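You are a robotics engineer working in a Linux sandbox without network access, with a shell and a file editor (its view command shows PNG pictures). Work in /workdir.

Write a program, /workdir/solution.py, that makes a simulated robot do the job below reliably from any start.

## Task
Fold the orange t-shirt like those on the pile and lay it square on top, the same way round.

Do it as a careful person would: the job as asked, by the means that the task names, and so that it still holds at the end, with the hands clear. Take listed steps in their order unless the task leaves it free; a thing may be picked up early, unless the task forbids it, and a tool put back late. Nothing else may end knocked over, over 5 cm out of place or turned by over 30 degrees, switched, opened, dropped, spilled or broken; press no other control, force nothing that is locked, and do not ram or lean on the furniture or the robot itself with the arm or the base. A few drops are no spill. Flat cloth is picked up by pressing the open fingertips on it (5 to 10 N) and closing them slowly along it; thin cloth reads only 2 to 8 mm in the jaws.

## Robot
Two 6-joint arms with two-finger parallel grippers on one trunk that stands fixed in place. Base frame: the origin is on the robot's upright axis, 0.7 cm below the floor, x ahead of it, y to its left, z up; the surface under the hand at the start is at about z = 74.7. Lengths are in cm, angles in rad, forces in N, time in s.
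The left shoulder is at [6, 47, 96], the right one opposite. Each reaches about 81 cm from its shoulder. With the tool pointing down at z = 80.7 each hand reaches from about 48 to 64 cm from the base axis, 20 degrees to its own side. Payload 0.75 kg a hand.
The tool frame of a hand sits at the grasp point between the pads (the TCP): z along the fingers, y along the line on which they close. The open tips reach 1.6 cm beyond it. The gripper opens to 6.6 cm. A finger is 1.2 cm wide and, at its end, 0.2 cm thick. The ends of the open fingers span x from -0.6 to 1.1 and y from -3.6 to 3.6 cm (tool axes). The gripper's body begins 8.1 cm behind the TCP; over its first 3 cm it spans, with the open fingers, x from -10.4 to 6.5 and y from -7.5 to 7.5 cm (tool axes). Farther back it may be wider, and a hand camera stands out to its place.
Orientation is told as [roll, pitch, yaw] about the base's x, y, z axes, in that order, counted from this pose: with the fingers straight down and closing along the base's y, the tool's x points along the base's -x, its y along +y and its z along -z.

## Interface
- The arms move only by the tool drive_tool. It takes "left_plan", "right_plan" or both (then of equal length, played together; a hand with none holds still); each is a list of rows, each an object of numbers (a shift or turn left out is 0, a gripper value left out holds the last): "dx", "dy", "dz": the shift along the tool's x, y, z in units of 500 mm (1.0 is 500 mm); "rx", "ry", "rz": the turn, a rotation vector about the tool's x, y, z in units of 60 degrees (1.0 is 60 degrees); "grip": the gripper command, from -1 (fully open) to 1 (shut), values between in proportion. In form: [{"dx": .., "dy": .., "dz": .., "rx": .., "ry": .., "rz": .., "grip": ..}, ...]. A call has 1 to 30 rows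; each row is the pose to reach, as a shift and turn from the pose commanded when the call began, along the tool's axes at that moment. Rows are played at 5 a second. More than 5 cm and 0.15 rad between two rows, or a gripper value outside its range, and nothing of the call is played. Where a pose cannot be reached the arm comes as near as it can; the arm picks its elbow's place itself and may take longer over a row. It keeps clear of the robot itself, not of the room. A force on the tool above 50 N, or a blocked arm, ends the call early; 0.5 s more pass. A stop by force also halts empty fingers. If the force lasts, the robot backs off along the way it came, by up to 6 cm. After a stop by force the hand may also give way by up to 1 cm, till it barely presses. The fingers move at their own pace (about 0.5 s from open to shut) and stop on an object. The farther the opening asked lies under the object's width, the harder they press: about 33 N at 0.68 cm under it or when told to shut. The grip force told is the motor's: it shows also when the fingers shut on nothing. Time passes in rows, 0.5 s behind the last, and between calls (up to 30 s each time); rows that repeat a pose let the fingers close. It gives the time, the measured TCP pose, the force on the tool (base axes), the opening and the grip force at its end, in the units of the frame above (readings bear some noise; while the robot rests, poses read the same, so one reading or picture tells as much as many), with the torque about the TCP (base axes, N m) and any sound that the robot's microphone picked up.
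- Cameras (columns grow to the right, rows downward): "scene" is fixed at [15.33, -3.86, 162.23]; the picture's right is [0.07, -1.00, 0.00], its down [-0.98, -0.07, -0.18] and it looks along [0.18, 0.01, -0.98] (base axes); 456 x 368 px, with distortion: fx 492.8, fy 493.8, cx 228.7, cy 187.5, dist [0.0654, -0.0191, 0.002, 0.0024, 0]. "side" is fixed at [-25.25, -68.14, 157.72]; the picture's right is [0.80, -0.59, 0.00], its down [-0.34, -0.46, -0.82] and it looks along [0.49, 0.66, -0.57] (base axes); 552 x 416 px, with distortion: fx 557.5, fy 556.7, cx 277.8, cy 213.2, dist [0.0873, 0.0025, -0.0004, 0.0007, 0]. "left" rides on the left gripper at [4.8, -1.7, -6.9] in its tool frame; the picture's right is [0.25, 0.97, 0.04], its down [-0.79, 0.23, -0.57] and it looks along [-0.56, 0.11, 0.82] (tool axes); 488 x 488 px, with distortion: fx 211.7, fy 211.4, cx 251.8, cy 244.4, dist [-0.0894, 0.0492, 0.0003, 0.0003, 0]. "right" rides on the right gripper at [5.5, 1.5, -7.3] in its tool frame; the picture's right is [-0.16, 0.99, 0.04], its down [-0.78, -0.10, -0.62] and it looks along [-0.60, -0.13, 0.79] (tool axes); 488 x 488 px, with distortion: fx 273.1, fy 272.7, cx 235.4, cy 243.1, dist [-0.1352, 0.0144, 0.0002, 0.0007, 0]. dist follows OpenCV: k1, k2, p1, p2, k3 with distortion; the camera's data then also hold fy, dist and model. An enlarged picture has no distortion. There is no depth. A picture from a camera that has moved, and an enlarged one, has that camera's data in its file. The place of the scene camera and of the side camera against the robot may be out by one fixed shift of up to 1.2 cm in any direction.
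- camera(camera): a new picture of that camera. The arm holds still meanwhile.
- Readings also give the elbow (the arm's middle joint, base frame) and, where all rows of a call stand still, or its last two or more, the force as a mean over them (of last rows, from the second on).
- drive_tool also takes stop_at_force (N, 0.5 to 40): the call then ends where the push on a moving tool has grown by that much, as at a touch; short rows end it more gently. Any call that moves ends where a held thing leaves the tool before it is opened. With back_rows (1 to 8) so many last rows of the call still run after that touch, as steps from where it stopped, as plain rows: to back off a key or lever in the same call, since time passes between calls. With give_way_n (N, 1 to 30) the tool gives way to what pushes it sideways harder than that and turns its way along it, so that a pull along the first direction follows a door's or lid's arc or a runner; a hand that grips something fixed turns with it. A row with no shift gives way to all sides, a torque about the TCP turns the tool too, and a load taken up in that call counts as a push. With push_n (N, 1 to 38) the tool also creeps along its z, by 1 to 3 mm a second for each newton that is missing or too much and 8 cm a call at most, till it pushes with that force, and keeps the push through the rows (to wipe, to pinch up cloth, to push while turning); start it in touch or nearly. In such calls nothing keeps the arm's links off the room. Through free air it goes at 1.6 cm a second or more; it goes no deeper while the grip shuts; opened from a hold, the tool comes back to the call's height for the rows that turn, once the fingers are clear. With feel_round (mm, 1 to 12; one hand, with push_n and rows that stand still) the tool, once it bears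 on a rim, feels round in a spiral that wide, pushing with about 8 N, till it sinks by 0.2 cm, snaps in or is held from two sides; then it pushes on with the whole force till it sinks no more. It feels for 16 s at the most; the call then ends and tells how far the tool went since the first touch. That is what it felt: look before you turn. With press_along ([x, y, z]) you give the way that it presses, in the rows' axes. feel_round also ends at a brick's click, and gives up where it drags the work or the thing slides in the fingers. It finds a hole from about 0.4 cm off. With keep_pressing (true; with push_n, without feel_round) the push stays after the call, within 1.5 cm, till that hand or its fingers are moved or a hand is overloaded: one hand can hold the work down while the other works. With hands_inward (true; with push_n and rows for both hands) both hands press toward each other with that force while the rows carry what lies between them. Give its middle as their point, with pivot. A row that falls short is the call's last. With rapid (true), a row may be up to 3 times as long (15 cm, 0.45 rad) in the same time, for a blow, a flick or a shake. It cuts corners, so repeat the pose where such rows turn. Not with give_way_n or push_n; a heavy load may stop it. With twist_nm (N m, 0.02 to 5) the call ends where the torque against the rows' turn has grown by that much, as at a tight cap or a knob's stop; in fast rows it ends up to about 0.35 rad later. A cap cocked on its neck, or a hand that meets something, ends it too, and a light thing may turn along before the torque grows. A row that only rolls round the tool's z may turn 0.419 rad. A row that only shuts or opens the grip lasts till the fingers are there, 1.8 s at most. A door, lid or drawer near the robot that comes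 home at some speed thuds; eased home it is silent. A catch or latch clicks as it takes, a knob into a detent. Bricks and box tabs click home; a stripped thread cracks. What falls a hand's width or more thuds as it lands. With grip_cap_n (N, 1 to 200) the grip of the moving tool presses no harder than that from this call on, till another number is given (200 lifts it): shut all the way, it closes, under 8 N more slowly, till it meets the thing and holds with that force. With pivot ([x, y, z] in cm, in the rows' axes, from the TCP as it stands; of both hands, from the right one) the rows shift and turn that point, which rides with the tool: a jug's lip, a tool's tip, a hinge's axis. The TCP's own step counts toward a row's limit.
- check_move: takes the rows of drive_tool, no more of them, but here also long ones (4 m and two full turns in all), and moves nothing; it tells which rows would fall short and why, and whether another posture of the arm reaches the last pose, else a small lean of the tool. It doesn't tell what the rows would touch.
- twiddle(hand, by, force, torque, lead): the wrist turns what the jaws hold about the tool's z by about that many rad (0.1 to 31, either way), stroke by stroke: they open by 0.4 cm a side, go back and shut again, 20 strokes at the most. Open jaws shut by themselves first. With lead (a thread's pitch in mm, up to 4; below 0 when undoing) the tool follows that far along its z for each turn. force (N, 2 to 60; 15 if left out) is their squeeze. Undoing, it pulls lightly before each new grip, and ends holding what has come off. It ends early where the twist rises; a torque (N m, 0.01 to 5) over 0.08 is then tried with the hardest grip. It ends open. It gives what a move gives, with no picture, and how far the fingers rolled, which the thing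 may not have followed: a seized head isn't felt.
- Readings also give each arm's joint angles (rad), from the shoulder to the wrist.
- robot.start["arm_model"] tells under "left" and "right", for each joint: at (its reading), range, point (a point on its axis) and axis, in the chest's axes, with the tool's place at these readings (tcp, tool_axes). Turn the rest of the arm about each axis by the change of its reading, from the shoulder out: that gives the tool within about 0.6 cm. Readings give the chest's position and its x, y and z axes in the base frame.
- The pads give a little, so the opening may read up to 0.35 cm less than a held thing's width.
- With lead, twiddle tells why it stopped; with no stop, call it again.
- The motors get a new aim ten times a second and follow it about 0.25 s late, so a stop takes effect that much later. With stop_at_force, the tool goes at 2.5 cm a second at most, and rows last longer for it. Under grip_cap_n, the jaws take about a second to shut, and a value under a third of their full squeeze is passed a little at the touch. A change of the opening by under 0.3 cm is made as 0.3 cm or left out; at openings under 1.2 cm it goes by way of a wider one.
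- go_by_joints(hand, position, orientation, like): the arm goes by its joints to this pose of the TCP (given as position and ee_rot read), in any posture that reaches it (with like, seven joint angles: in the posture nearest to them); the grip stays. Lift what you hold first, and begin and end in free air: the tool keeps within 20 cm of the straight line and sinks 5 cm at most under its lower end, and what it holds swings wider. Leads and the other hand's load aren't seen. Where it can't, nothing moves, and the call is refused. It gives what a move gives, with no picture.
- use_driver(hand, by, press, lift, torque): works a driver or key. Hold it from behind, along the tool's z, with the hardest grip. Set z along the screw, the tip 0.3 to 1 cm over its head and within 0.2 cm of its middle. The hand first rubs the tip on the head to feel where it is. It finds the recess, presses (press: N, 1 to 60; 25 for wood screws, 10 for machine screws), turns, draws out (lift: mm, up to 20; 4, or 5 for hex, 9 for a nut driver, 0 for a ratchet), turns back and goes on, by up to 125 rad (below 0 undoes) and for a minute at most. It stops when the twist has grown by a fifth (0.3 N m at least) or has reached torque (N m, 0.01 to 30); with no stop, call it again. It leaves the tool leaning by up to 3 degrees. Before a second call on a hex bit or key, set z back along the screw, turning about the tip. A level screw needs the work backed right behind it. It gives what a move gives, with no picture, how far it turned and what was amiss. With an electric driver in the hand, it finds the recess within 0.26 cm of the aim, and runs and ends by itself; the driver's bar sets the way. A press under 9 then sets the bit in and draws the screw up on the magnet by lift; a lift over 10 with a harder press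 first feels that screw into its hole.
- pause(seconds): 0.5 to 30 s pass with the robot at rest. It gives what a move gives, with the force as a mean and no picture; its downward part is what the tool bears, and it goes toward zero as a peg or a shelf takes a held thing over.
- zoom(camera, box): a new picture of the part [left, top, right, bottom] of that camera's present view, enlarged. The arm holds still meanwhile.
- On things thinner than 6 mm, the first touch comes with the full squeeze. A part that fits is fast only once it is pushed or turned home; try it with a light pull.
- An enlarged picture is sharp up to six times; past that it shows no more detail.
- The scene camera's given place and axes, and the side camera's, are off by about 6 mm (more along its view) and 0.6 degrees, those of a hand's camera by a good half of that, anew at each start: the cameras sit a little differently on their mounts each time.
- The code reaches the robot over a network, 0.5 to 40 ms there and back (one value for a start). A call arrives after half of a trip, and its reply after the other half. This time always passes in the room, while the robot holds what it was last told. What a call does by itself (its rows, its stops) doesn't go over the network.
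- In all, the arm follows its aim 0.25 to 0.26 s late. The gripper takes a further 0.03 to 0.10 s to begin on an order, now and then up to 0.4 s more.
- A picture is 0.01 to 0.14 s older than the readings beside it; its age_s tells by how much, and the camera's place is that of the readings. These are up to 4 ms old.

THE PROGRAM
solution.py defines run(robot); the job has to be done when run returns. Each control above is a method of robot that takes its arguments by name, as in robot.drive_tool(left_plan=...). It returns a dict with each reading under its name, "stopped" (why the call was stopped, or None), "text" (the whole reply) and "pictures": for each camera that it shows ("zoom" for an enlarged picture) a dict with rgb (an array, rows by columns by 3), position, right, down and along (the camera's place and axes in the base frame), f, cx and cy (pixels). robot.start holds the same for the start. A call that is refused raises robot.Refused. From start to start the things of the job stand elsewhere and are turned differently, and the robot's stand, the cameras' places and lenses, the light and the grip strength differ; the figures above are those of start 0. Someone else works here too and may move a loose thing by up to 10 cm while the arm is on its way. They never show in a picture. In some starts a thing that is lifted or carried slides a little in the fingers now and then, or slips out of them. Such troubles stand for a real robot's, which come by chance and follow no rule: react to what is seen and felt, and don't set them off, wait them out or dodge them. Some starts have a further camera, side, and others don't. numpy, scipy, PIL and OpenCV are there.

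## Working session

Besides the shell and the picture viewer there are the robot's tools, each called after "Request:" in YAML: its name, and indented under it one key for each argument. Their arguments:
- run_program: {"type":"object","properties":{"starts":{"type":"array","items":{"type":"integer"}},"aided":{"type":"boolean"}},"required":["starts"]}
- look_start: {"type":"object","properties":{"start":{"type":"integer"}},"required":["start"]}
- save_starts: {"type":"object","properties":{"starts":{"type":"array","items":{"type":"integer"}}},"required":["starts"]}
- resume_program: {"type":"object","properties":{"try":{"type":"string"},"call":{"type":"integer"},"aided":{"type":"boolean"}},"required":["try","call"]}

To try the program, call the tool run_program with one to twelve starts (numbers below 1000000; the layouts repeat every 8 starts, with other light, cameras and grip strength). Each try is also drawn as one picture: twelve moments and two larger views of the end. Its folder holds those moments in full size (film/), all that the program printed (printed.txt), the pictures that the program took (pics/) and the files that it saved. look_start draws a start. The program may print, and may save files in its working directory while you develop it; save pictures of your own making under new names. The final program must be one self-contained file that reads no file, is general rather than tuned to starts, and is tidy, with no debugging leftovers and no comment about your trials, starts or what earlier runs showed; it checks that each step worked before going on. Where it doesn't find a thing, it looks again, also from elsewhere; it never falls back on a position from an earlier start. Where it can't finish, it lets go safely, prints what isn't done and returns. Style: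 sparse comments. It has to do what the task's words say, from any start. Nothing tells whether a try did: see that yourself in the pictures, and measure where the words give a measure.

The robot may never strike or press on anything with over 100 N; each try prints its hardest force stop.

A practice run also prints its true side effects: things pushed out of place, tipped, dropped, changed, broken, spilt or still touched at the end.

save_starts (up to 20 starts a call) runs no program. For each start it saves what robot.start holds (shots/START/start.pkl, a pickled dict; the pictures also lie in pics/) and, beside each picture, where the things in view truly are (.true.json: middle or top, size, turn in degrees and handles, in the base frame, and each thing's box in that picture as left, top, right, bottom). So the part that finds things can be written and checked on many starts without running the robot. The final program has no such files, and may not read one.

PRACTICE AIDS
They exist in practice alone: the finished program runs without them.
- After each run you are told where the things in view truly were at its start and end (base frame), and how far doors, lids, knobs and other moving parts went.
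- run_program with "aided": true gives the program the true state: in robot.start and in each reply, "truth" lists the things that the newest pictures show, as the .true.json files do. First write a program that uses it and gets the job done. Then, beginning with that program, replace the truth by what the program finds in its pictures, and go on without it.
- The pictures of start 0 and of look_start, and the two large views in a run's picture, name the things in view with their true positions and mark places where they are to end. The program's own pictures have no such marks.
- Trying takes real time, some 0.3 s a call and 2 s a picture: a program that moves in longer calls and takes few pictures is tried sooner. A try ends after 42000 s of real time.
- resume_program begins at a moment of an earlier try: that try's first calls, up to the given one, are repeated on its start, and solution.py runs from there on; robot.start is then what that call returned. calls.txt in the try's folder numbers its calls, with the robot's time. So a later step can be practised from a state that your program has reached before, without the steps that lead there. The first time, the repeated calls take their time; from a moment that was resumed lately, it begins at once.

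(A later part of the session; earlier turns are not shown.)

```bash
cd /workdir/dev; cat shirt.py job.py
```

```text
# Half of the flat shirt: along (from the neck towards the collar's side) and across.
NAPE, NECK, SHOULDER, CUFF, UNDERCUFF, ARMPIT, HEM, HEM_MIDDLE = HALF = np.array(
    [[-1.5, 0], [0, 5.3], [-4.8, 14.7], [-14, 26.3], [-21, 21], [-19.8, 17], [-46.6, 16.5], [-46.6, 0]])
WHOLE = np.vstack([HALF, HALF[::-1] * [1, -1]])


class Pose:
    """Where the shirt lies: its neck, and the heading from the hem to the neck."""

    def __init__(self, x, y, angle):
        self.origin, self.angle, self.axes = np.array([x, y]), wrap(angle), frame(angle)

    def world(self, points):
        return self.origin + np.asarray(points) @ self.axes

    def local(self, points):
        return (np.asarray(points) - self.origin) @ self.axes.T


def along(corners, side=1):
    """Points one centimetre apart on a run of the half outline, each with its outward normal."""
    rows = []
    for a, b in zip(corners, corners[1:]):
        count = max(1, int(round(distance(a, b))))
        rows += [[a + (b - a) * (i + .5) / count, unit(b - a)[::-1] * [1, -1]] for i in range(count)]
    return np.array(rows) * [1, side]


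def misfit(sight, pose, marks):
    """Distance of each mark from the outline, the more where the outline faces another way."""
    points, normals = pose.world(marks[:, 0]), marks[:, 1] @ pose.axes
    facing = (sample(sight.depth, points - normals) - sample(sight.depth, points + normals)) / 2
    return np.hypot(sample(sight.depth, points), 2 * (1 - facing))


def refine(sight, pose, marks):
    x = [*pose.origin, pose.angle]
    for noise in (2, .8):
        x = least_squares(lambda x: sample(sight.depth, Pose(*x).world(marks[:, 0])), x, loss='cauchy', f_scale=noise,
                          x_scale=[1, 1, .04], diff_step=1e-3, max_nfev=30).x
    return Pose(*x)


class Side:
    """One side of the shirt, from its hem corner to its cuff; sign is that of its across values."""

    def __init__(self, pose, sign, cuff, hem, sleeve):
        self.pose, self.sign, self.cuff, self.hem, self.sleeve = pose, sign, cuff, hem, sleeve


def find_sides(sight):
    """Stretches of the outline that run straight from a corner to an armpit and on round a sleeve."""
    ring = ndimage.gaussian_filter1d(outline(sight.mask), 2, axis=0, mode='wrap')
    sides = []
    for tip in sight.tips():
        for way in (1, -1):
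            run = np.roll(ring, -np.argmin(distance(ring, tip)), 0)[::way]
            lengths = np.cumsum(distance(run, np.roll(run, 1, 0)))
            run = np.column_stack([np.interp(np.arange(0, 60, .5), lengths, values) for values in run.T])
            seam = run[10:36]
            axis = np.linalg.svd(seam - seam.mean(0))[2][0]
            axes = frame(heading(axis * np.sign(axis @ (seam[-1] - seam[0]))))
            sign = -np.sign(np.sum(sample(sight.depth, seam + axes[1]) - sample(sight.depth, seam - axes[1])))
            corner = seam.mean(0) + axes[0] * ((tip - seam.mean(0)) @ axes[0])
            pose = Pose(*(corner - HEM * [1, sign] @ axes), heading(axes[0]))
            a, c = (pose.local(run) * [1, sign]).T
            top = 44 + np.argmax((c + .25 * a)[44:105])
            armpit = np.argmax(c[42:74] - c[32:64] > 3) + 32
            straight = np.ptp(c[10:36]) < 1.5 and -5 < c[0] - HEM[1] < 2.5
            sleeve = c[armpit + 10] - c[armpit] > 3 and top - armpit < 44 and 21 < c[top] < 33 and -28 < a[top] < -7
            if straight and sleeve and all(distance(run[top], s.cuff) > 4 or s.sign != sign for s in sides):
                sides.append(Side(pose, sign, run[top], tip, run[top + 10]))
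    return sides


class Body:
    """A shirt whose hem and side seams lie flat; lists hold its left and its right part, seen from the hem."""

    def __init__(self, sight, pose, marks):
        self.pose = pose
        ring = outline(sight.mask)
        a, c = pose.local(ring).T
        self.hems = [ring[np.argmax(s * c - a - 99 * (a > -36))] for s in (1, -1)]
        self.cuffs = [ring[np.argmax(s * c + .25 * a - 99 * (a < -28))] for s in (1, -1)]
        self.spans = abs(pose.local(self.cuffs)[:, 1])
        shoulders = np.concatenate([along([NECK, SHOULDER], s) for s in (1, -1)])
        self.lacking = -sample(sight.depth, pose.world(shoulders[:, 0])).reshape(2, -1).mean(1)
        self.surplus = area(sight.mask & ~morph(polygon(pose.world(WHOLE)), cv2.MORPH_DILATE, 2))
        self.fit = np.mean(misfit(sight, pose, marks) < 1.8) - self.surplus / 200


def find_body(sight):
    """The flat body between two corners that lie a hem's width apart, or None."""
    marks = np.concatenate([along([ARMPIT - [6, 0], HEM, HEM_MIDDLE], s) for s in (1, -1)])
    bodies = []
    for left, right in permutations(sight.tips(), 2):
        if 26 < distance(left, right) < 39:
            angle = heading(left - right) - np.pi / 2
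            bodies.append(Body(sight, refine(sight, Pose(*(left + right) / 2 - HEM[0] * frame(angle)[0], angle), marks), marks))
    return max((body for body in bodies if body.fit > .55), key=lambda body: body.fit, default=None)
STATIONS = ((34, 21, 119, -.035), (37.5, 20, 120, .15), (41, 19, 120, .34))
PILE_STATIONS = ((44, 44, 120, .3), (36, 46, 119, 0))
SEARCH_STATIONS = ((54, 36, 118, .45), (48, 13, 116, .4))
FOLDED = Block((0, 0), 0, 21.5, 19.5, 5.6)
THIN = .12
BITE = 3.9


class Failed(Exception):
    """The job cannot be finished."""


class Setback(Exception):
    """A step did not work; the shirt has to be looked at anew."""


class Missed(Setback):
    """A pinch caught nothing; the shirt still lies as it did."""


def expect(condition, trouble, kind=Setback):
    if not condition:
        raise kind(trouble)


class Bench:
    """Looking at the table, and the ways in which the hands handle cloth on it."""

    def __init__(self, robot):
        self.robot, self.rig = robot, Rig(robot)
        self.hands = self.left, self.right = self.rig.hands
        self.pile, self.covered = None, False
        self.count = 0; self.truth = {}  #D

    def tiles(self, camera):
        rows, columns = self.robot.start['pictures'][camera]['rgb'].shape[:2]
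        w, h = columns // 2 + 6, rows // 2 + 6
        boxes = [[u, v, u + w, v + h] for v in ((0, rows - h) if camera == 'scene' else (0,)) for u in (0, columns - w)]
        replies = [self.robot.zoom(camera=camera, box=box) for box in boxes]
        self.truth.update({(t['name'], round(t['top_z']) if 'folded' in t['name'] else 0): t for r in replies for t in r.get('truth') or []})  #D
        return [reply['pictures']['zoom'] for reply in replies]

    def park(self, hands):
        routes = {}
        for hand in hands:
            raised, home = at(hand.pos, max(hand.pos[2], 100)), np.array([30, 45 * hand.side, 112])
            routes[hand] = [(raised, None), ((raised + home) / 2, upright(hand.outward(raised))), (home, DOWN, OPEN)]
        if not self.rig.move(routes):
            for hand in hands:
                hand.pos, hand.rot = routes[hand][-1][:2]
        for hand in hands:
            self.rig.settle(hand)

    def shoot(self, further):
        self.truth = {}  #D
        self.park(self.hands)
        views = [View(self.tiles('scene'))]
        for station in STATIONS + further:
            x, y, z, tilt = station
            hands = [self.right] if station in PILE_STATIONS else self.hands
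            self.rig.move({h: [((x, y * h.side, z), upright(0, tilt))] for h in hands}, rest=1)
            views += [View(self.tiles(h.name), (h.seen_pos, h.seen_rot)) for h in hands]
        return views

    def survey(self):
        """Line the cameras up, find the table by sight and touch, and find the pile."""
        self.known = views = self.shoot(PILE_STATIONS)
        z, links = register(views, [], 74.7, 2)
        self.table = find_table(views, np.concatenate([pairs[:, 0] for _, _, pairs in links]))
        self.top = polygon(self.table)
        for view in views:
            view.classify(z, self.top)
        self.z = self.touch(views, z)
        log('table z %.2f stereo %.2f' % (self.z, z), self.table.round(0).tolist())  #D
        self.rig.floor = self.z - .6
        links = register(views, [], self.z, .1, rough=False)[1]
        log('links', [sum(len(p) for a, b, p in links if v in (a, b)) for v in views])  #D
        return self.interpret(views, 'survey')

    def touch(self, views, z):
        room = ndimage.distance_transform_edt(self.top & ~np.any([v.cloth for v in views], 0)) / SCALE
        hand = self.left
        spot = GRID.reshape(-1, 2)[np.argmax(np.minimum(room, 10) - .3 * abs(distance(GRID, hand.shoulder[:2]) - 46) - 9 * (GRID[..., 0] < 32))]
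        self.rig.move({hand: [(at(spot, z + 20), DOWN), (at(spot, z + TIP + 4), DOWN)]})
        for _ in range(4):
            self.rig.move({hand: [(at(spot, z + TIP - 5), DOWN)]}, step=.5, stop_at_force=6)
            height = hand.seen_pos[2]
            self.rig.move({hand: [(hand.pos - .4 * UP, DOWN)]})
            if hand.seen_pos[2] > height - .25:
                self.rig.move({hand: [(at(spot, z + 20), DOWN)]})
                return height - TIP
        raise Failed('the table was not felt')

    def look(self, tag, further=()):
        views = self.shoot(further)
        for view, known in zip(views, self.known):
            view.error = known.error
        register(views[len(self.known):], self.known, self.z, .01)
        return self.interpret(views, tag)

    def glance(self, tag):
        """A look with the fixed camera alone, while the hands stay where they are."""
        view = View(self.tiles('scene'))
        view.error = self.known[0].error
        view.classify(self.z, self.top)
        sight = Sight([view], self.z, self.top, self.pile)
        self.dump(sight, tag)  #D
        return sight

    def interpret(self, views, tag):
        for view in views:
            view.classify(self.z, self.top)
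        pile = follow_block(views, self.z, self.pile) if self.covered else find_block(views, self.z, FOLDED, self.pile and self.pile.centre)
        if pile and (not self.pile or self.pile.guessed or distance(pile.centre, self.pile.centre) > 1.5 or len(views) >= len(self.known)):
            self.pile = pile
            log('pile', pile.centre, round(np.degrees(pile.angle)), np.array([pile.length, pile.width, pile.height]))  #D
        sight = Sight(views, self.z, self.top, self.pile)
        missing = 'pile' if not self.pile or self.pile.guessed else 'shirt' if sight.area < 100 and not self.covered else None
        if self.pile: self.dump(sight, tag)  #D
        if missing and len(views) <= len(self.known):
            return self.look(tag, PILE_STATIONS + SEARCH_STATIONS)
        expect(not missing, f'the {missing} was not found', Failed)
        return sight

    def dump(self, sight, tag):  #D
        self.count += 1; V = sight.views  #D
        self.tee = self.truth.get(('orange t-shirt', 0)); t = self.tee or {}  #D
        log('LOOK', self.count, tag, 'area %.0f' % sight.area, t.get('own_corners'), t.get('neck'), t.get('lies_open'), 'real %.0f' % (time.time() - T0))  #D
        slabs = sorted((t for t in self.truth.values() if 'folded' in t['name']), key=lambda t: -t['top_z']); log(' slabs', [t['centre'][:2] for t in slabs])  #D
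        if self.covered and slabs and t: P = Pose(*slabs[0]['centre'][:2], self.pile.angle); log(' true', P.local(np.array(t['corners'])[:, :2]).round(1).tolist(), 'pile', P.local(np.array(slabs[0]['corners'])[:, :2]).round(1).tolist(), 'neck', P.local(t['neck'][:2]), 'thick %.1f' % (t['top_z'] - slabs[0]['top_z']))  #D
        pack = [([{k: (cv2.imencode('.jpg', v, [cv2.IMWRITE_JPEG_QUALITY, 96])[1] if k == 'rgb' else v) for k, v in tile.items()} for tile in v.tiles], v.tool, v.error) for v in V]  #D
        pickle.dump(dict(views=pack, z=self.z, table=self.table, pile=self.pile.__dict__, truth=list(self.truth.values()), mask=np.packbits(sight.mask)), open('look%02d_%s.pkl' % (self.count, tag), 'wb'))  #D
        W = [v.seen * (1 / (1 + (distance(GRID, v.origin[:2]) / (v.origin[2] - self.z) * 3) ** 2)) ** 4 * (v.rgb.max(2) > 40) for v in V]  #D
        im = (sum(v.rgb * w[..., None] for v, w in zip(V, W)) / np.maximum(sum(W), 1e-12)[..., None]).clip(0, 255).astype('u1')  #D
        cv2.imwrite('look%02d_%s.jpg' % (self.count, tag), im[..., ::-1])  #D

    def snap(self, tag, camera, point, size):  #D
        c = self.robot.camera(camera=camera)['pictures'][camera]; d = np.asarray(point) - c['position']; w = d @ c['along']  #D
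        u, v, r = c['cx'] + c['f'] * (d @ c['right']) / w, c['cy'] + c['f'] * (d @ c['down']) / w, min(c['f'] * size / 2 / abs(w), 180)  #D
        u, v = np.clip(u, r, c['rgb'].shape[1] - r), np.clip(v, r, c['rgb'].shape[0] - r)  #D
        im = self.robot.zoom(camera=camera, box=[int(u - r), int(v - r), int(u + r), int(v + r)])['pictures']['zoom']['rgb']  #D
        self.count += 1; cv2.imwrite('snap%02d_%s.jpg' % (self.count, tag), (im if camera in ('scene', 'side') else im[::-1, ::-1])[..., ::-1])  #D

    def watch(self, hand, eye, target):  #D
        d = np.subtract(target, eye); far = distance(hand.pos, eye) > 1  #D
        if far: self.rig.move({hand: [(at(eye, 104), upright(heading(d), .3), OPEN), (eye, upright(heading(d), np.pi / 2 + np.arcsin(unit(d)[2]) - .1))]})  #D

    def peek(self, tag):  #D
        if tag in ('hung', 'taut', 'drawn', 'above', 'lain'):  #D
            c = (self.left.fingertips + self.right.fingertips) / 2  #D
            self.snap(tag, 'side' if 'side' in self.robot.start['pictures'] else 'scene', at(c, (c[2] + self.z) / 2), 60 if tag in ('hung', 'taut') else 44)  #D

    def near_edge(self, *ys):
        return np.interp(ys, self.table[[0, 3], 1], self.table[[0, 3], 0]).max()

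    @property
    def hem_line(self):
        return max(self.near_edge(-14, 14) + 1.5, 26.5)

    @property
    def pile_edge(self):
        return self.pile.corners()[:, 1].max()

    def carry(self, *stages, **options):
        """Move hands that hold cloth through stages, each of which has a pose for every hand."""
        expect(self.rig.move({h: [stage[h] for stage in stages] for h in stages[0]}, **options), 'an arm could not follow')
        self.check_hold(stages[0])

    def check_hold(self, hands, kind=Setback):
        expect(all(THIN < h.gap < 2.5 for h in hands), 'a hand has no hold of the cloth', kind)

    def pinch(self, grips, gap=4.6, rots=None):
        """grips: for each hand the spot where its fingers are to meet, and the way in which one of them sweeps there."""
        rots, sweeps, above = dict(rots or {}), {}, {}
        for hand, (spot, way) in grips.items():
            rot = rots.setdefault(hand, hand.pinching([at(spot, self.z), at(spot - gap / 2 * way, self.z)], heading(way)))
            log('pinch', hand.name, spot, round(np.degrees(heading(way))), None if rot is None else np.degrees(Rot.from_matrix(rot @ DOWN.T).as_euler('xyz')).round())  #D
            expect(rot is not None, 'the cloth is out of reach')
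            sweeps[hand] = gap / 2 * at(rot[:2, 1] * (1 if rot[:2, 1] @ way > 0 else -1), -abs(rot[2, 1]))
            above[hand] = at(spot, self.z) - sweeps[hand] - (TIP + .9) * rot[:, 2]
        routes = {h: [(above[h] + 14 * UP, rots[h], opening(gap)), (above[h] + 2.8 * UP, rots[h])] for h in grips}
        expect(self.rig.move(routes, rest=1), 'an arm could not get to the cloth')
        self.rig.steer({h: (above[h], rots[h]) for h in grips})
        self.press([{h: (h.pos + t * sweeps[h], h.rot, opening((1 - t) * gap)) for h in grips} for t in (0, 0, *np.linspace(0, 1, 7), 1)], 6)
        self.check_hold(grips, Missed)

    def press(self, rows, force):
        before = {h: h.seen_pos - h.pos for h in rows[0]}
        if self.rig.play(rows, push_n=force):
            for hand in before:
                hand.pos = hand.pos + hand.rot[:, 2] * (.2 - (hand.lag + before[hand]) @ hand.rot[:, 2])
                hand.adrift = True

    def slide(self, hand, start, end, height):
        """Slide folded cloth from one pose to another, with the open fingertips pressed on its middle."""
        spin = wrap(end.angle - start.angle)
        farther = max(start, end, key=lambda p: distance(p.origin, hand.shoulder[:2]))
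        yaw = hand.outward(farther.origin) - spin * (farther is end)
        first, last = ({hand: (at(p.origin, self.z + height + TIP), upright(a), OPEN)} for p, a in ((start, yaw), (end, yaw + spin)))
        pos, rot = first[hand][:2]
        expect(self.rig.move({hand: [(pos + 12 * UP, rot, OPEN), (pos + 3.5 * UP, rot)]}, rest=1), 'an arm could not get to the cloth')
        self.rig.steer({hand: (pos + .5 * UP, rot)})
        offset = hand.pos - pos - 1.2 * UP
        rows = [row[hand] for row in [first] * 3 + between(first, last, 1.8, .1)]
        self.press([{hand: (pos + offset, hand.reaching(pos + offset, rot, .3), OPEN)} for pos, rot, _ in rows], 4)
        self.peek('slid')  #D
        self.rig.move({hand: [(hand.pos - at(hand.lag, -3), None), (hand.pos - at(hand.lag, -12), None)]}, step=2)

    def let_go(self, hands, gap=4.5):
        self.rig.move({h: [(None, None, opening(gap)), (None, None), (h.pos + 10 * UP, None)] for h in hands})
```

```bash
cd /workdir/dev; cat unfold.py
```

```text
HANG = 55
HEM_SPAN = 27.4
APART = np.array([.5, -.5])


class Spreader(Bench):
    """Getting the shirt to lie open and face down, its hem towards the robot."""

    def grip_at(self, sight, tip):
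        way = sight.inward(tip)
        return tip + BITE * way, way

    def spare(self, hand, sight, tip):
        return hand.spare(tip + 2 * sight.inward(tip))

    def trail(self, hand, sight, tip):
        """Lift the shirt by one tip and lower it halfway, so that its lowest tip lies free; gives the way it went."""
        self.pinch({hand: self.grip_at(sight, tip)}, gap=5.6)
        start, way = np.array([max(self.near_edge(0) + 16, 40), -4 * hand.side]), np.array([0, hand.side])
        rot = upright(hand.outward(start))
        self.carry(*({hand: pose} for pose in (
            (hand.pos + 22 * UP, upright(hand.yaw)), (at(start, self.z + HANG + 6), rot), (None, None),
            (at(start, self.z + HANG - 1), rot), (at(start + 25 * way, self.z + HANG - 24), rot))))
        return way

    def drop(self, hand, way):
        self.carry({hand: (at(hand.pos[:2] + (10 if hand is self.left else 2) * way, self.z + 9), None)})
        self.let_go([hand], JAWS)
        self.lead = -way

    def pair(self, xs, ys, heights):
        """Poses of both hands with their fingertips at these places over the table."""
        places = np.broadcast_arrays(xs, ys, heights)
        return {h: (np.array([x, y, self.z + TIP + height]), upright(h.turned)) for h, x, y, height in zip(self.hands, *places)}

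    def line_of_hands(self):
        return wrap(heading(self.left.pos - self.right.pos) - np.pi / 2)

    def wheel(self, centre, span, height, angle=0):
        """Raise both hands and turn the line between them, till it runs across that heading."""
        a, b = (h.pos[:2] for h in self.hands)
        first, last = np.array([*(a + b) / 2, distance(a, b), self.line_of_hands()]), np.array([*centre, span, angle])
        stages = [{}, {}, {}, {}]
        for hand in self.hands:
            shares = np.array([0, .3, .65, 1])
            spots = [p[:2] + hand.side * p[2] / 2 * frame(p[3])[1] for p in first + np.outer(shares, last - first)]
            rolls = np.interp(shares, (0, 1), [wrap(hand.yaw - hand.outward(spots[0])), wrap(hand.turned - hand.outward(spots[-1]))])
            for stage, spot, roll, level in zip(stages, spots, rolls, (14, .72 * height, height, height)):
                stage[hand] = at(spot, max(hand.pos[2], self.z + TIP + level)), upright(hand.outward(spot) + roll)
        self.carry(*stages)

    def lay_taut(self):
        """Stretch the held shirt between the hands and lay it down towards the robot."""
        for hand in self.hands:
            hand.turned = np.clip(wrap(hand.yaw - self.line_of_hands() + hand.side * .6), -1.1, 1.1) - hand.side * .6
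        self.wheel((57, 0), 38, 42)
        for span in np.arange(42, 58, 3):
            self.carry(self.pair(57, span * APART, 42))
            reached = distance(self.left.seen_pos, self.right.seen_pos)
            log('span %.1f reached %.1f' % (span, reached))  #D
            if span - reached > 2.6:
                break
        self.peek('taut')  #D
        ys, near = (reached - 1) * APART, max(self.near_edge(-25, 25) + 4, 28.5)
        self.carry(*(self.pair(x, ys, height) for x, height in ((70, 39), (58, 27), (near + 6, 6), (near + 1, 3), (near, 1.8))), rapid=True)
        self.let_go(self.hands)
        self.lead = np.array([1, 0])

    def spread(self, hand, sight, tip):
        """Hold the shirt by this tip and by the one that then hangs lowest, and lay it down taut."""
        other = self.right if hand is self.left else self.left
        self.park([other])
        way = self.trail(hand, sight, tip)
        sight = self.glance('trail')
        tip = min(sight.tips(), key=lambda p: p @ way)
        if self.spare(other, sight, tip) < 0 or distance(tip, hand.pos[:2]) < 14:
            return self.drop(hand, way)
        self.pinch({other: self.grip_at(sight, tip)}, gap=5.6)
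        self.lay_taut()

    def take_tips(self, sight, tips):
        """Pinch the first tip with the left hand and the second with the right; False if they cannot."""
        handy = unit(tips[0] - tips[1])[1] > -.25 and min(self.spare(h, sight, tip) for h, tip in zip(self.hands, tips)) > 0
        if handy:
            self.pinch({h: self.grip_at(sight, tip) for h, tip in zip(self.hands, tips)}, gap=5.2)
        return handy

    def lay_by_hem(self):
        """Hang the shirt from its hem corners, swing it out and lay it down towards the robot."""
        for hand in self.hands:
            hand.turned = np.copysign(np.pi / 2, wrap(hand.yaw - self.line_of_hands()))
        ys, x = HEM_SPAN * APART, self.hem_line + 2.8
        self.wheel((56, 0), HEM_SPAN, 49)
        self.peek('hung')  #D
        path = (56, 49), (56, 49), (71, 46), (56, 29), (x + 5, 6.5), (x + 1, 3.5)
        self.carry(*(self.pair(x, ys, height) for x, height in path), step=5.2, rapid=True)
        self.rig.steer(self.pair(x, ys, 1.5), step=2)

    def change_hands(self):
        """Set the hem down along the line between the arms, and let each hand take the other's corner."""
        xs = max(self.near_edge(-3, 20) + 5, 30) + np.array([24, 0])
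        for hand, x in zip(self.hands, xs):
            out = hand.outward((x, -2))
            hand.turned = out + np.clip(hand.turned - np.pi / 2 - out, -2.4, 2.4)
        self.wheel((xs.mean(), 19), 24, 46, -np.pi / 2)
        self.carry(self.pair(xs, 22, 21), self.pair(xs, 3, 5), self.pair(xs, -2, 1.8))
        self.let_go(self.hands)
        sight = self.look('across')
        tips = [min(sight.tips(), key=lambda tip: distance(tip, (x, -5))) for x in (xs[1] - 3, xs[0] + 3)]
        expect(distance(*tips) > 20 and self.take_tips(sight, tips), 'the hem corners do not lie free')

    def open_out(self):
        """With the hem corners in hand, lay the shirt flat on its front."""
        self.lay_by_hem()
        if self.glance('face').face_up:
            self.change_hands()
            self.lay_by_hem()
        self.rig.move({h: [(None, None, opening(2.5)), (h.pos + [-1.5, 3.5 * h.side, .5], None)] for h in self.hands}, step=1.2)
        self.let_go(self.hands)
        self.lead = np.array([1, 0])

    def loosen(self, sight, sides):
        """One step towards two known corners that the hands can take."""
        def nearer(tip):
            return max(self.hands, key=lambda h: self.spare(h, sight, tip) + .01 * h.side * tip[1])
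        cuffs, tips = ([t for t in tips if self.spare(nearer(t), sight, t) > 0] for tips in ([s.cuff for s in sides], sight.tips()))
        expect(tips, 'the shirt lies out of reach', Failed)
        if self.lead is None and not cuffs:
            hand = self.left if self.spare(self.left, sight, tips[0]) > 3 else nearer(tips[0])
            return self.drop(hand, self.trail(hand, sight, tips[0]))
        tip = cuffs[0] if cuffs else max(tips[:5], key=lambda t: t @ self.lead)
        self.spread(nearer(tip), sight, tip)
```

```bash
cd /workdir/dev; cat fold.py stack.py main.py
```

```text
TAPER = 1.9


class Folder(Spreader):
    """Folding the open shirt: both sides in, then the hem up to the collar."""

    def fold_over(self, hands, creases, targets, heights, way, rots):
        """Carry the pinched edges over their creases to the targets, and wipe them flat there."""
        tops = np.add(heights, .9 * distance(creases, targets) - .5)
        for spots, levels in ((creases, tops), (targets, heights)):
            self.rig.steer({h: h.touching(at(xy, self.z + level), rot) for h, xy, level, rot in zip(hands, spots, levels, rots)}, step=2, rest=1)
            self.check_hold(hands)
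            self.peek('over')  #D
        wipes = [min(4.2, 1.4 * (73 - distance(xy, h.shoulder[:2]))) for h, xy in zip(hands, targets)]
        self.rig.move({h: [(h.pos + at(.3 * way, 0), rot, opening(2.5)), (h.pos + at(wipe * way, 1), rot)]
                       for h, rot, wipe in zip(hands, rots, wipes)}, step=.9)
        self.peek('wiped')  #D
        self.rig.move({h: [(h.pos + 10 * UP, rot)] for h, rot in zip(hands, rots)})

    def fold_side(self, sight, pose, sign, line, heights):
        """Fold one side in by its sleeve and its hem corner; line is how far from the middle the crease passes the chest."""
        hands, out = self.hands[::sign], sign * pose.axes[1]
        chest, waist = pose.world([[CUFF[0], sign * line], [HEM[0], sign * (line - TAPER)]])
        axis = unit(chest - waist)
        hem = sight.edge(pose.world([-35, 11 * sign]), -pose.axes[0])
        corner = sight.edge(hem + max(2.8, 28.6 - hem[0]) * pose.axes[0], out)

        # The sleeve is taken as near to its tip as the hand can carry it over.
        for place, bite in np.linspace((-15.5, 4.2), (-18.5, 4.8), 7):
            spots = np.array([sight.edge(pose.world([place, 0]), out) - bite * out, corner - BITE * out])
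            creases = chest + np.outer((spots - chest) @ axis, axis)
            targets = 2 * creases - spots + np.outer([0, -.8], axis)
            if hands[0].spare(targets[0]) > -1:
                break
        log('fold side', sign, pose.local(spots).round(1).tolist(), line, targets.round(1).tolist())  #D
        self.pinch({h: (spot, -out) for h, spot in zip(hands, spots)}, gap=5)
        self.fold_over(hands, creases, targets, heights, -out, [upright(2 * pose.angle - h.yaw) for h in hands])

    def fold_second_side(self, pose, line):
        sight = self.look('half')
        marks = np.concatenate([along([NAPE, NECK]), along([NAPE, NECK, SHOULDER], -1), along([ARMPIT, HEM, HEM_MIDDLE], -1)])
        pose = refine(sight, pose, marks)
        edge = sight.sides_at(pose, range(-42, -5, 3))[:, 0]
        log('half', pose.origin, np.degrees(pose.angle), 'edge', edge, 'fit', np.mean(misfit(sight, pose, marks) < 1.5), sight.face_up)  #D
        expect(np.mean(misfit(sight, pose, marks) < 1.5) > .7, 'the shirt does not lie flat')
        expect(5.5 < edge.min() and edge.max() < 12, 'the first side is not folded straight')
        chest = edge[-6:].mean()
        self.fold_side(sight, pose, -1, line + .8 * (self.pile.width / 2 - .4 - chest), (2.7, 2.1))
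        return pose

    def fold_hem(self, pose):
        sight = self.look('strip')
        places = np.arange(-43, -5)
        slope, offset = np.polyfit(places[9:] + 20, sight.sides_at(pose, places[9:]).mean(1), 1)
        pose = Pose(*pose.world([-20, offset]), pose.angle + .6 * slope)
        pose = Pose(*pose.world([sight.ends_at(pose, np.arange(-7, 8), 0)[:, 0].reshape(3, 5).max(1)[::2].mean(), 0]), pose.angle)
        edges = sight.sides_at(pose, places)
        widths = edges[:, 0] - edges[:, 1]
        span = max(widths[1:5].mean() - 5.6, 9.6)
        across = edges[1:5].mean() + span * APART
        hems = sight.ends_at(pose, across, -30)[:, 1]
        log('strip', pose.origin, np.degrees(pose.angle), 'widths', widths[::3], 'middles', edges.mean(1)[::3], 'hems', hems)  #D
        expect(abs(widths[-18:].mean() - self.pile.width) < 2.5 and widths.max() < self.pile.width + 3 and widths[2:].min() > 13,
               'the sides are not folded to width')
        held, way = np.column_stack([hems + 3.7, across]), pose.axes[0]
        held[:, 0] += np.maximum(0, self.near_edge(-6, 6) + 5.6 - pose.world(held)[:, 0])

        # The hands stand back to back; they lean, if the robot's front lets them, so that the outer fingers scrape up every layer.
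        lean = np.clip((pose.world(held)[:, 0].min() - 28.6) / 10, -.25, .12)
        rots = {h: upright(pose.angle + 1.45 * h.side, -.22) for h in self.hands}
        self.pinch({h: (spot, way) for h, spot in zip(self.hands, pose.world(held))}, 5.2,
                   {h: turn(-lean * at(pose.axes[1], 0)) @ rot for h, rot in rots.items()})
        self.peek('hem')  #D
        held[:, 1] += APART
        ends = np.column_stack([-1 - held[:, 0] + hems.mean(), held[:, 1] - across.mean() + edges[-18:].mean()])

        # The hands reach the collar only once the strip has been drawn nearer by its raised hem.
        def raised(shift):
            return {h: h.touching(at(spot, self.z + 22), rots[h]) for h, spot in zip(self.hands, pose.world(held + [shift, 0]))}
        self.carry(raised(8), step=2.5)
        self.rig.steer(raised(-2), step=2)
        self.peek('drawn')  #D
        drawn = np.mean([p[0] - pose.local(h.fingertips[:2])[0] for h, p in zip(self.hands, held)]) + 10.2
        n0 = self.tee.get('neck', 0) if self.tee else 0; s = self.glance('drawn'); log('drawn', drawn, 'true', self.tee and distance(n0, self.tee['neck']), 'seen', s.ends_at(pose, np.arange(-7, 8), -22)[:, 0], [h.fingertips[2] - self.z for h in self.hands])  #D
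        pose = Pose(*pose.world([-drawn, 0]), pose.angle)
        self.fold_over(self.hands, pose.world((held + ends) / 2), pose.world(ends), (3.4, 3.4), way, rots.values())
        return pose
PILE_GYRATION = 7.7
PUSH_TILTS = (*np.arange(.4, .9, .02), *np.arange(.38, .2, -.02))


class Stacker(Folder):
    """Bringing the pile to where both hands reach it, laying the folded shirt on it and pushing it back."""

    def packet(self, sight, pose):
        """Pose of the middle of the folded shirt's crease, the shirt's length, and its width at the crease."""
        pose = Pose(*middle(sight.mask), pose.angle)
        places = np.arange(-7, 8)
        for _ in range(2):
            sides, ends = sight.sides_at(pose, places), sight.ends_at(pose, places, 0)
            skew = (np.polyfit(places, sides.mean(1), 1)[0] - np.polyfit(places, ends[:, 1], 1)[0]) / 2
            pose = Pose(*pose.world([0, sides.mean()]), pose.angle + skew)
        length, widths = np.percentile(ends[:, 0], 80) - ends[:, 1].mean(), sides[:, 0] - sides[:, 1]
        log('packet', pose.origin, np.degrees(pose.angle), 'size %.1f %.1f' % (length, widths.mean()), 'fill %.2f' % (sight.area / length / widths.mean()), ends.T[:, ::2].round(1).tolist(), sides.T[:, ::2].round(1).tolist(), self.tee and (self.tee['corners'], self.tee['top_z'] - self.z))  #D
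        expect(abs(length - 1 - self.pile.length) < 3 and abs(widths.mean() - self.pile.width) < 2.8
               and .85 < sight.area / length / widths.mean() < 1.06, 'the shirt is not folded to size')
        return Pose(*pose.world([ends[:, 1].mean(), sides[:4].mean()]), pose.angle), length, widths[:4].mean()

    def push_course(self, goal):
        """Poses of the pile on an arc towards the goal, and the pose, in the pile's frame, of the fingers that drive it so."""
        pile = self.pile
        shift = distance(goal.origin, pile.centre)
        spin = np.clip(wrap(goal.angle - pile.angle), -.09 * shift, .09 * shift)
        course, length = heading(goal.origin - pile.centre) - spin / 2, shift / np.sinc(spin / 2 / np.pi)
        way, across = frame(course - pile.angle)
        lines = np.outer(np.array([-2.9, 2.9]) - PILE_GYRATION ** 2 * spin / length, across)
        depths = (np.array([pile.length, pile.width]) / 2 + np.sign(way) * lines) / np.maximum(abs(way), 1e-6)
        contacts = lines - np.outer(depths.min(1), way)
        poses = [Pose(*pile.centre + t * length * np.sinc(t * spin / 2 / np.pi) * frame(course + t * spin / 2)[0], pile.angle + t * spin)
                 for t in np.linspace(0, 1, int(length / 1.5) + 2)]
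        return poses, Pose(*contacts.mean(0), heading(contacts[1] - contacts[0]) - np.pi / 2)

    def push_pile(self, goal):
        """Push low against the pile's side with the open fingers, as far as one hand can."""
        poses, fingers = self.push_course(goal)
        routes = {}
        for hand in self.hands:
            route = routes[hand] = []
            flip = abs(wrap(poses[len(poses) // 2].angle + fingers.angle - hand.outward(self.pile.centre))) > 1.9
            for pose, gap in [(poses[0], 3.2), *((pose, -1.6) for pose in poses)]:
                spot, yaw = at(pose.world(fingers.world([-gap, 0])), self.z + 1.4), pose.angle + fingers.angle
                rot = hand.first_to_reach([spot], (upright(yaw, tilt) @ turn(flip * np.pi * UP) for tilt in PUSH_TILTS))
                if rot is None:
                    break
                route.append((spot - TIP * rot[:, 2], rot))
        hand = max(self.hands, key=lambda h: len(routes[h]))
        log('push', self.pile.centre, round(np.degrees(self.pile.angle)), 'to', goal.origin, round(np.degrees(goal.angle)), 'fingers', fingers.origin, round(np.degrees(fingers.angle)), len(poses), [len(r) - 1 for r in routes.values()])  #D
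        if len(routes[hand]) < 3:
            return False
        (start, rot), *route = routes[hand]
        self.rig.move({hand: [(at(start, self.z + 26), upright(hand.outward(start)), OPEN), (start + 13 * UP, rot), (start + 3 * UP, rot)]}, rest=1)
        self.rig.steer({hand: (start, rot)})
        self.rig.move({hand: [(pos + hand.lag * UP, rot) for pos, rot in route]})
        self.rig.steer({hand: route[-1]})
        self.peek('pushed')  #D
        back = hand.pos - hand.lag * [1, 1, 0] - at(3.5 * frame(poses[len(route) - 1].angle + fingers.angle)[0], -1)
        self.rig.move({hand: [(back, None), (back + 15 * UP, None)]})
        self.pile = self.pile.moved(poses[len(route) - 1])
        return True

    def slide_pile(self, goal):
        pile = self.pile
        beyond = Pose(*goal.origin + 2.5 * unit(goal.origin - pile.centre), goal.angle + .1 * wrap(goal.angle - pile.angle))
        self.slide(self.right, Pose(*pile.centre, pile.angle), beyond, pile.height)
        self.pile = pile.moved(goal)

    def make_room(self, sight):
        """Slide the pile aside if it stands where the shirt is to be spread."""
        for _ in range(3):
            if self.pile_edge < -28.5:
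                break
            self.slide_pile(Pose(max(self.pile.centre[0], self.near_edge(-30, -50) + 13), -41, 0))
            sight = self.look('room', PILE_STATIONS)
        return sight

    def bring_together(self, pose):
        """Slide the folded shirt and the pile side by side before the robot."""
        stand = Pose(max(self.near_edge(3, -32) + 12.5, 41), -7, 0)
        for _ in range(5):
            crease, length, width = self.packet(self.look('packet', PILE_STATIONS if self.pile.centre[1] < -20 else ()), pose)
            shirt_there = distance(crease.origin, [37.5, 11]) < 2 and abs(wrap(crease.angle - np.pi / 2)) < .15
            pile_there = distance(self.pile.centre, stand.origin) < 3 and abs(wrap(self.pile.angle)) < .2
            if shirt_there and pile_there:
                return crease, length, width
            if not shirt_there:
                pose = Pose(*[37.5, 11 + length / 2] + unit([37.5, 11] - crease.origin), np.pi / 2)
                self.slide(self.left, Pose(*crease.world([length / 2, 0]), crease.angle), pose, 2.2)
            if not pile_there:
                self.slide_pile(stand)
        raise Setback('the shirt and the pile could not be brought together')

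    def return_pile(self):
        home = self.home
        if self.covered and self.pile.centre[1] > -14 and self.push_pile(Pose(self.pile.centre[0], max(home.origin[1], -21), 0)):
            self.look('pushed', PILE_STATIONS)
        for _ in range(4):
            if distance(home.origin, self.pile.centre) < 1.5:
                break
            if not self.covered:
                self.slide_pile(home)
            elif not self.push_pile(home):
                break
            self.look('pushed', PILE_STATIONS)
        log('home', home.origin, np.degrees(home.angle))  #D
        return distance(home.origin, self.pile.centre) < 4.5 and abs(wrap(home.angle - self.pile.angle)) < .45

    def holding(self, xy, height, facing, lean, span, tilts=(.4, .4)):
        """Poses of both hands with their fingertips on either side of xy, tilted so that their bodies keep apart."""
        across = at(frame(facing)[1], 0)
        return {h: h.touching(at(xy, self.z + height) + h.side * span / 2 * across, turn(-lean * across) @ upright(facing - h.side * np.pi / 2, tilt))
                for h, tilt in zip(self.hands, tilts)}

    def lay_on_pile(self, pose):
        """The shirt hangs from both ends of its crease; drawn back over the pile, it comes to lie face up."""
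        crease, length, width = self.bring_together(pose)
        pile, facing, span, drop = self.pile, crease.angle - np.pi, max(width - 6, 12.4), length - 2.3
        self.rig.move({self.left: [((44, 24, self.z + 26), upright(-1.7))]})
        self.pinch({h: (crease.world([3, -h.side * span / 2]), crease.axes[0]) for h in self.hands}, 6,
                   {h: rot for h, (_, rot) in self.holding(crease.origin, 0, facing, -.22, span, (.34, .52)).items()})
        tips = crease.local([h.fingertips[:2] for h in self.hands])[:, 1]
        span, aside = np.ptp(tips), -tips.mean()
        log('span', span, 'aside', aside)  #D

        def over(place, height, lean):
            return self.holding(pile.centre + [place, aside] @ pile.axes, pile.height + height, pile.angle, lean, span)
        high, edge, first = pile.height + drop + 6, pile.length / 2, [*crease.world([2, 0]), facing + .3]
        self.carry(self.holding(crease.world([8, 0]), 15, facing, -.1, span, (.34, .52)), self.holding(first, high, first[2], 0, span), step=2.5)
        self.peek('lifted')  #D
        path = np.linspace(first, [*pile.centre + (edge + 5.5) * pile.axes[0], pile.angle], 5)[1:]
        self.carry(*(self.holding(p, high, p[2], 0, span) for p in path), step=2.5)
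        self.rig.steer(over(edge + 5.5, drop - 2.5, 0), step=2, rest=1)
        self.check_hold(self.hands)
        self.peek('above')  #D
        self.covered = True
        self.rig.steer(over(edge - 7, drop - 2.7, .2), 1, step=1.5)
        self.rig.steer(over(edge - 15, drop - 8, .25), 1, step=1.5)
        self.peek('half')  #D
        self.rig.steer(over(.4 - drop / 2, 2.5, .25), step=1.5)
        self.peek('lain')  #D
        self.rig.move({h: [(None, None, opening(4)), (h.pos - 4 * h.rot[:, 2] - at(pile.axes[0], 0), None)] for h in self.hands}, step=1)
        self.rig.move({h: [(h.pos + 10 * UP, None)] for h in self.hands})

    def overhang(self):
        """How far cloth juts out over the pile: for each of two places on the left, the right, the collar's end and the crease."""
        pile = self.pile
        views = self.look('top').views
        level = self.z + pile.height + .8
        for view in views:
            view.classify(level, self.top)
        sight, pose = Sight(views, level, polygon(pile.corners())), Pose(*pile.centre, pile.angle)
        over = np.concatenate([abs(sight.sides_at(pose, (5, -6))).T - pile.width / 2, abs(sight.ends_at(pose, (5, -5), 0)).T - pile.length / 2])
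        log('overhang', over.round(1).tolist(), 'lime', [pose.local(p).round(1).tolist() for v in views for p, r in limes(v, level, 2.5)])  #D
        return over
class Job(Stacker):
    def __init__(self, robot):
        super().__init__(robot)
        self.lead = self.home = None
        self.hem_lays = 0

    def release(self):
        """Open both hands, after setting down what they still carry."""
        holder = next((h for h in self.hands if h.grip > .9 and h.gap > THIN and h.seen_pos[2] > self.z + 16), None)
        others = [h for h in self.hands if h is not holder]
        self.let_go(others, JAWS)
        self.park(others)
        if holder:
            spot = (42, 26) if holder is self.left else (40, 8)
            rot = upright(holder.outward(spot))
            self.rig.move({holder: [(at(holder.pos, self.z + 45), None), (at(spot, self.z + 45), rot), (at(spot, self.z + 9), rot)]})
            self.let_go([holder], JAWS)
            self.park([holder])

    def insist(self, step, *arguments):
        """Repeat a step whose pinch came up empty."""
        for _ in range(2):
            try:
                return step(*arguments)
            except Missed:
                log('MISSED')  #D
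                self.release()
        return step(*arguments)

    def lies_ready(self, sight, body):
        hem = body.pose.world(HEM_MIDDLE)
        return (body.fit > .88 and body.spans.min() > 23 and body.lacking.max() < 2 and not sight.face_up
                and abs(body.pose.angle) < .15 and abs(hem[1]) < 3.5 and abs(body.pose.world([-17, 0])[1]) < 4
                and -3 < hem[0] - self.hem_line < 2.5)

    def unfold(self, sight, body):
        """Take the hem corners if they lie free, else the cuffs, else any tip."""
        sides = find_sides(sight) if sight.area > 650 else []
        ring = outline(sight.mask)
        hems = [body.hems] if body and body.fit > .85 and self.hem_lays < 3 else []
        cuffs = [body.cuffs] if body and body.spans.min() > 21 else []
        cuffs += [(s.cuff, ring[np.argmax(distance(ring, s.hem))]) for s in sides if distance(ring, s.hem).max() > 46]
        log('SIDES', [(s.sign, round(np.degrees(s.pose.angle)), s.cuff.round().tolist(), s.hem.round().tolist(), False) for s in sides], 'up', sight.face_up)  #D
        for pairs, lay in ((hems, self.open_out), (cuffs, self.lay_taut)):
            if any(distance(*tips) > 20 and self.take_tips(sight, sorted(tips, key=lambda tip: -tip[1])) for tips in pairs):
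                log('DO', lay.__name__)  #D
                self.hem_lays = self.hem_lays + 1 if pairs is hems else 0
                return lay()
        log('DO loosen')  #D
        self.hem_lays = 0
        self.loosen(sight, sides)

    def advance(self, sight):
        """Take the shirt one step on; True once it lies on the pile."""
        body = find_body(sight) if sight.area > 750 else None
        if body: log('BODY', body.pose.world(HEM_MIDDLE), round(np.degrees(wrap(body.pose.angle))), 'fit %.2f surplus %d' % (body.fit, body.surplus), body.spans, body.lacking, sight.face_up)  #D
        if not (body and self.lies_ready(sight, body)):
            self.unfold(sight, body)
            return False
        log('DO fold')  #D
        line = self.pile.width / 2 - .3
        self.fold_side(sight, body.pose, 1, line, (2, 1.9))
        pose = self.insist(self.fold_second_side, body.pose, line)
        self.insist(self.lay_on_pile, self.insist(self.fold_hem, pose))
        self.overhang()
        return True

    def work(self):
        sight = self.survey()
        self.home = Pose(*self.pile.centre, self.pile.angle)
        for _ in range(30):
            try:
                if self.advance(self.make_room(sight)):
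                    return expect(self.return_pile(), 'the pile is not back in its place', Failed)
            except (Setback, self.robot.Refused) as trouble:
                log('SETBACK', trouble)  #D
                self.release()
                self.covered, self.lead = False, None
            sight = self.look('open')
            if time.time() - T0 > LIMIT: raise Failed('out of time')  #D
        raise Failed('the shirt is not folded')


def run(robot):
    job = Job(robot)
    try:
        job.work()
        log('DONE')  #D
    except (Failed, Setback, robot.Refused) as trouble:
        job.release()
        print('Not done:', trouble)
        log('FAILED', trouble)  #D
    except Exception: import traceback; log(traceback.format_exc()); print(traceback.format_exc()[-150:])  #D
    pickle.dump(TRACK, open('track.pkl', 'wb')); log('real', time.time() - T0)  #D
LIMIT = 2700  #D
```

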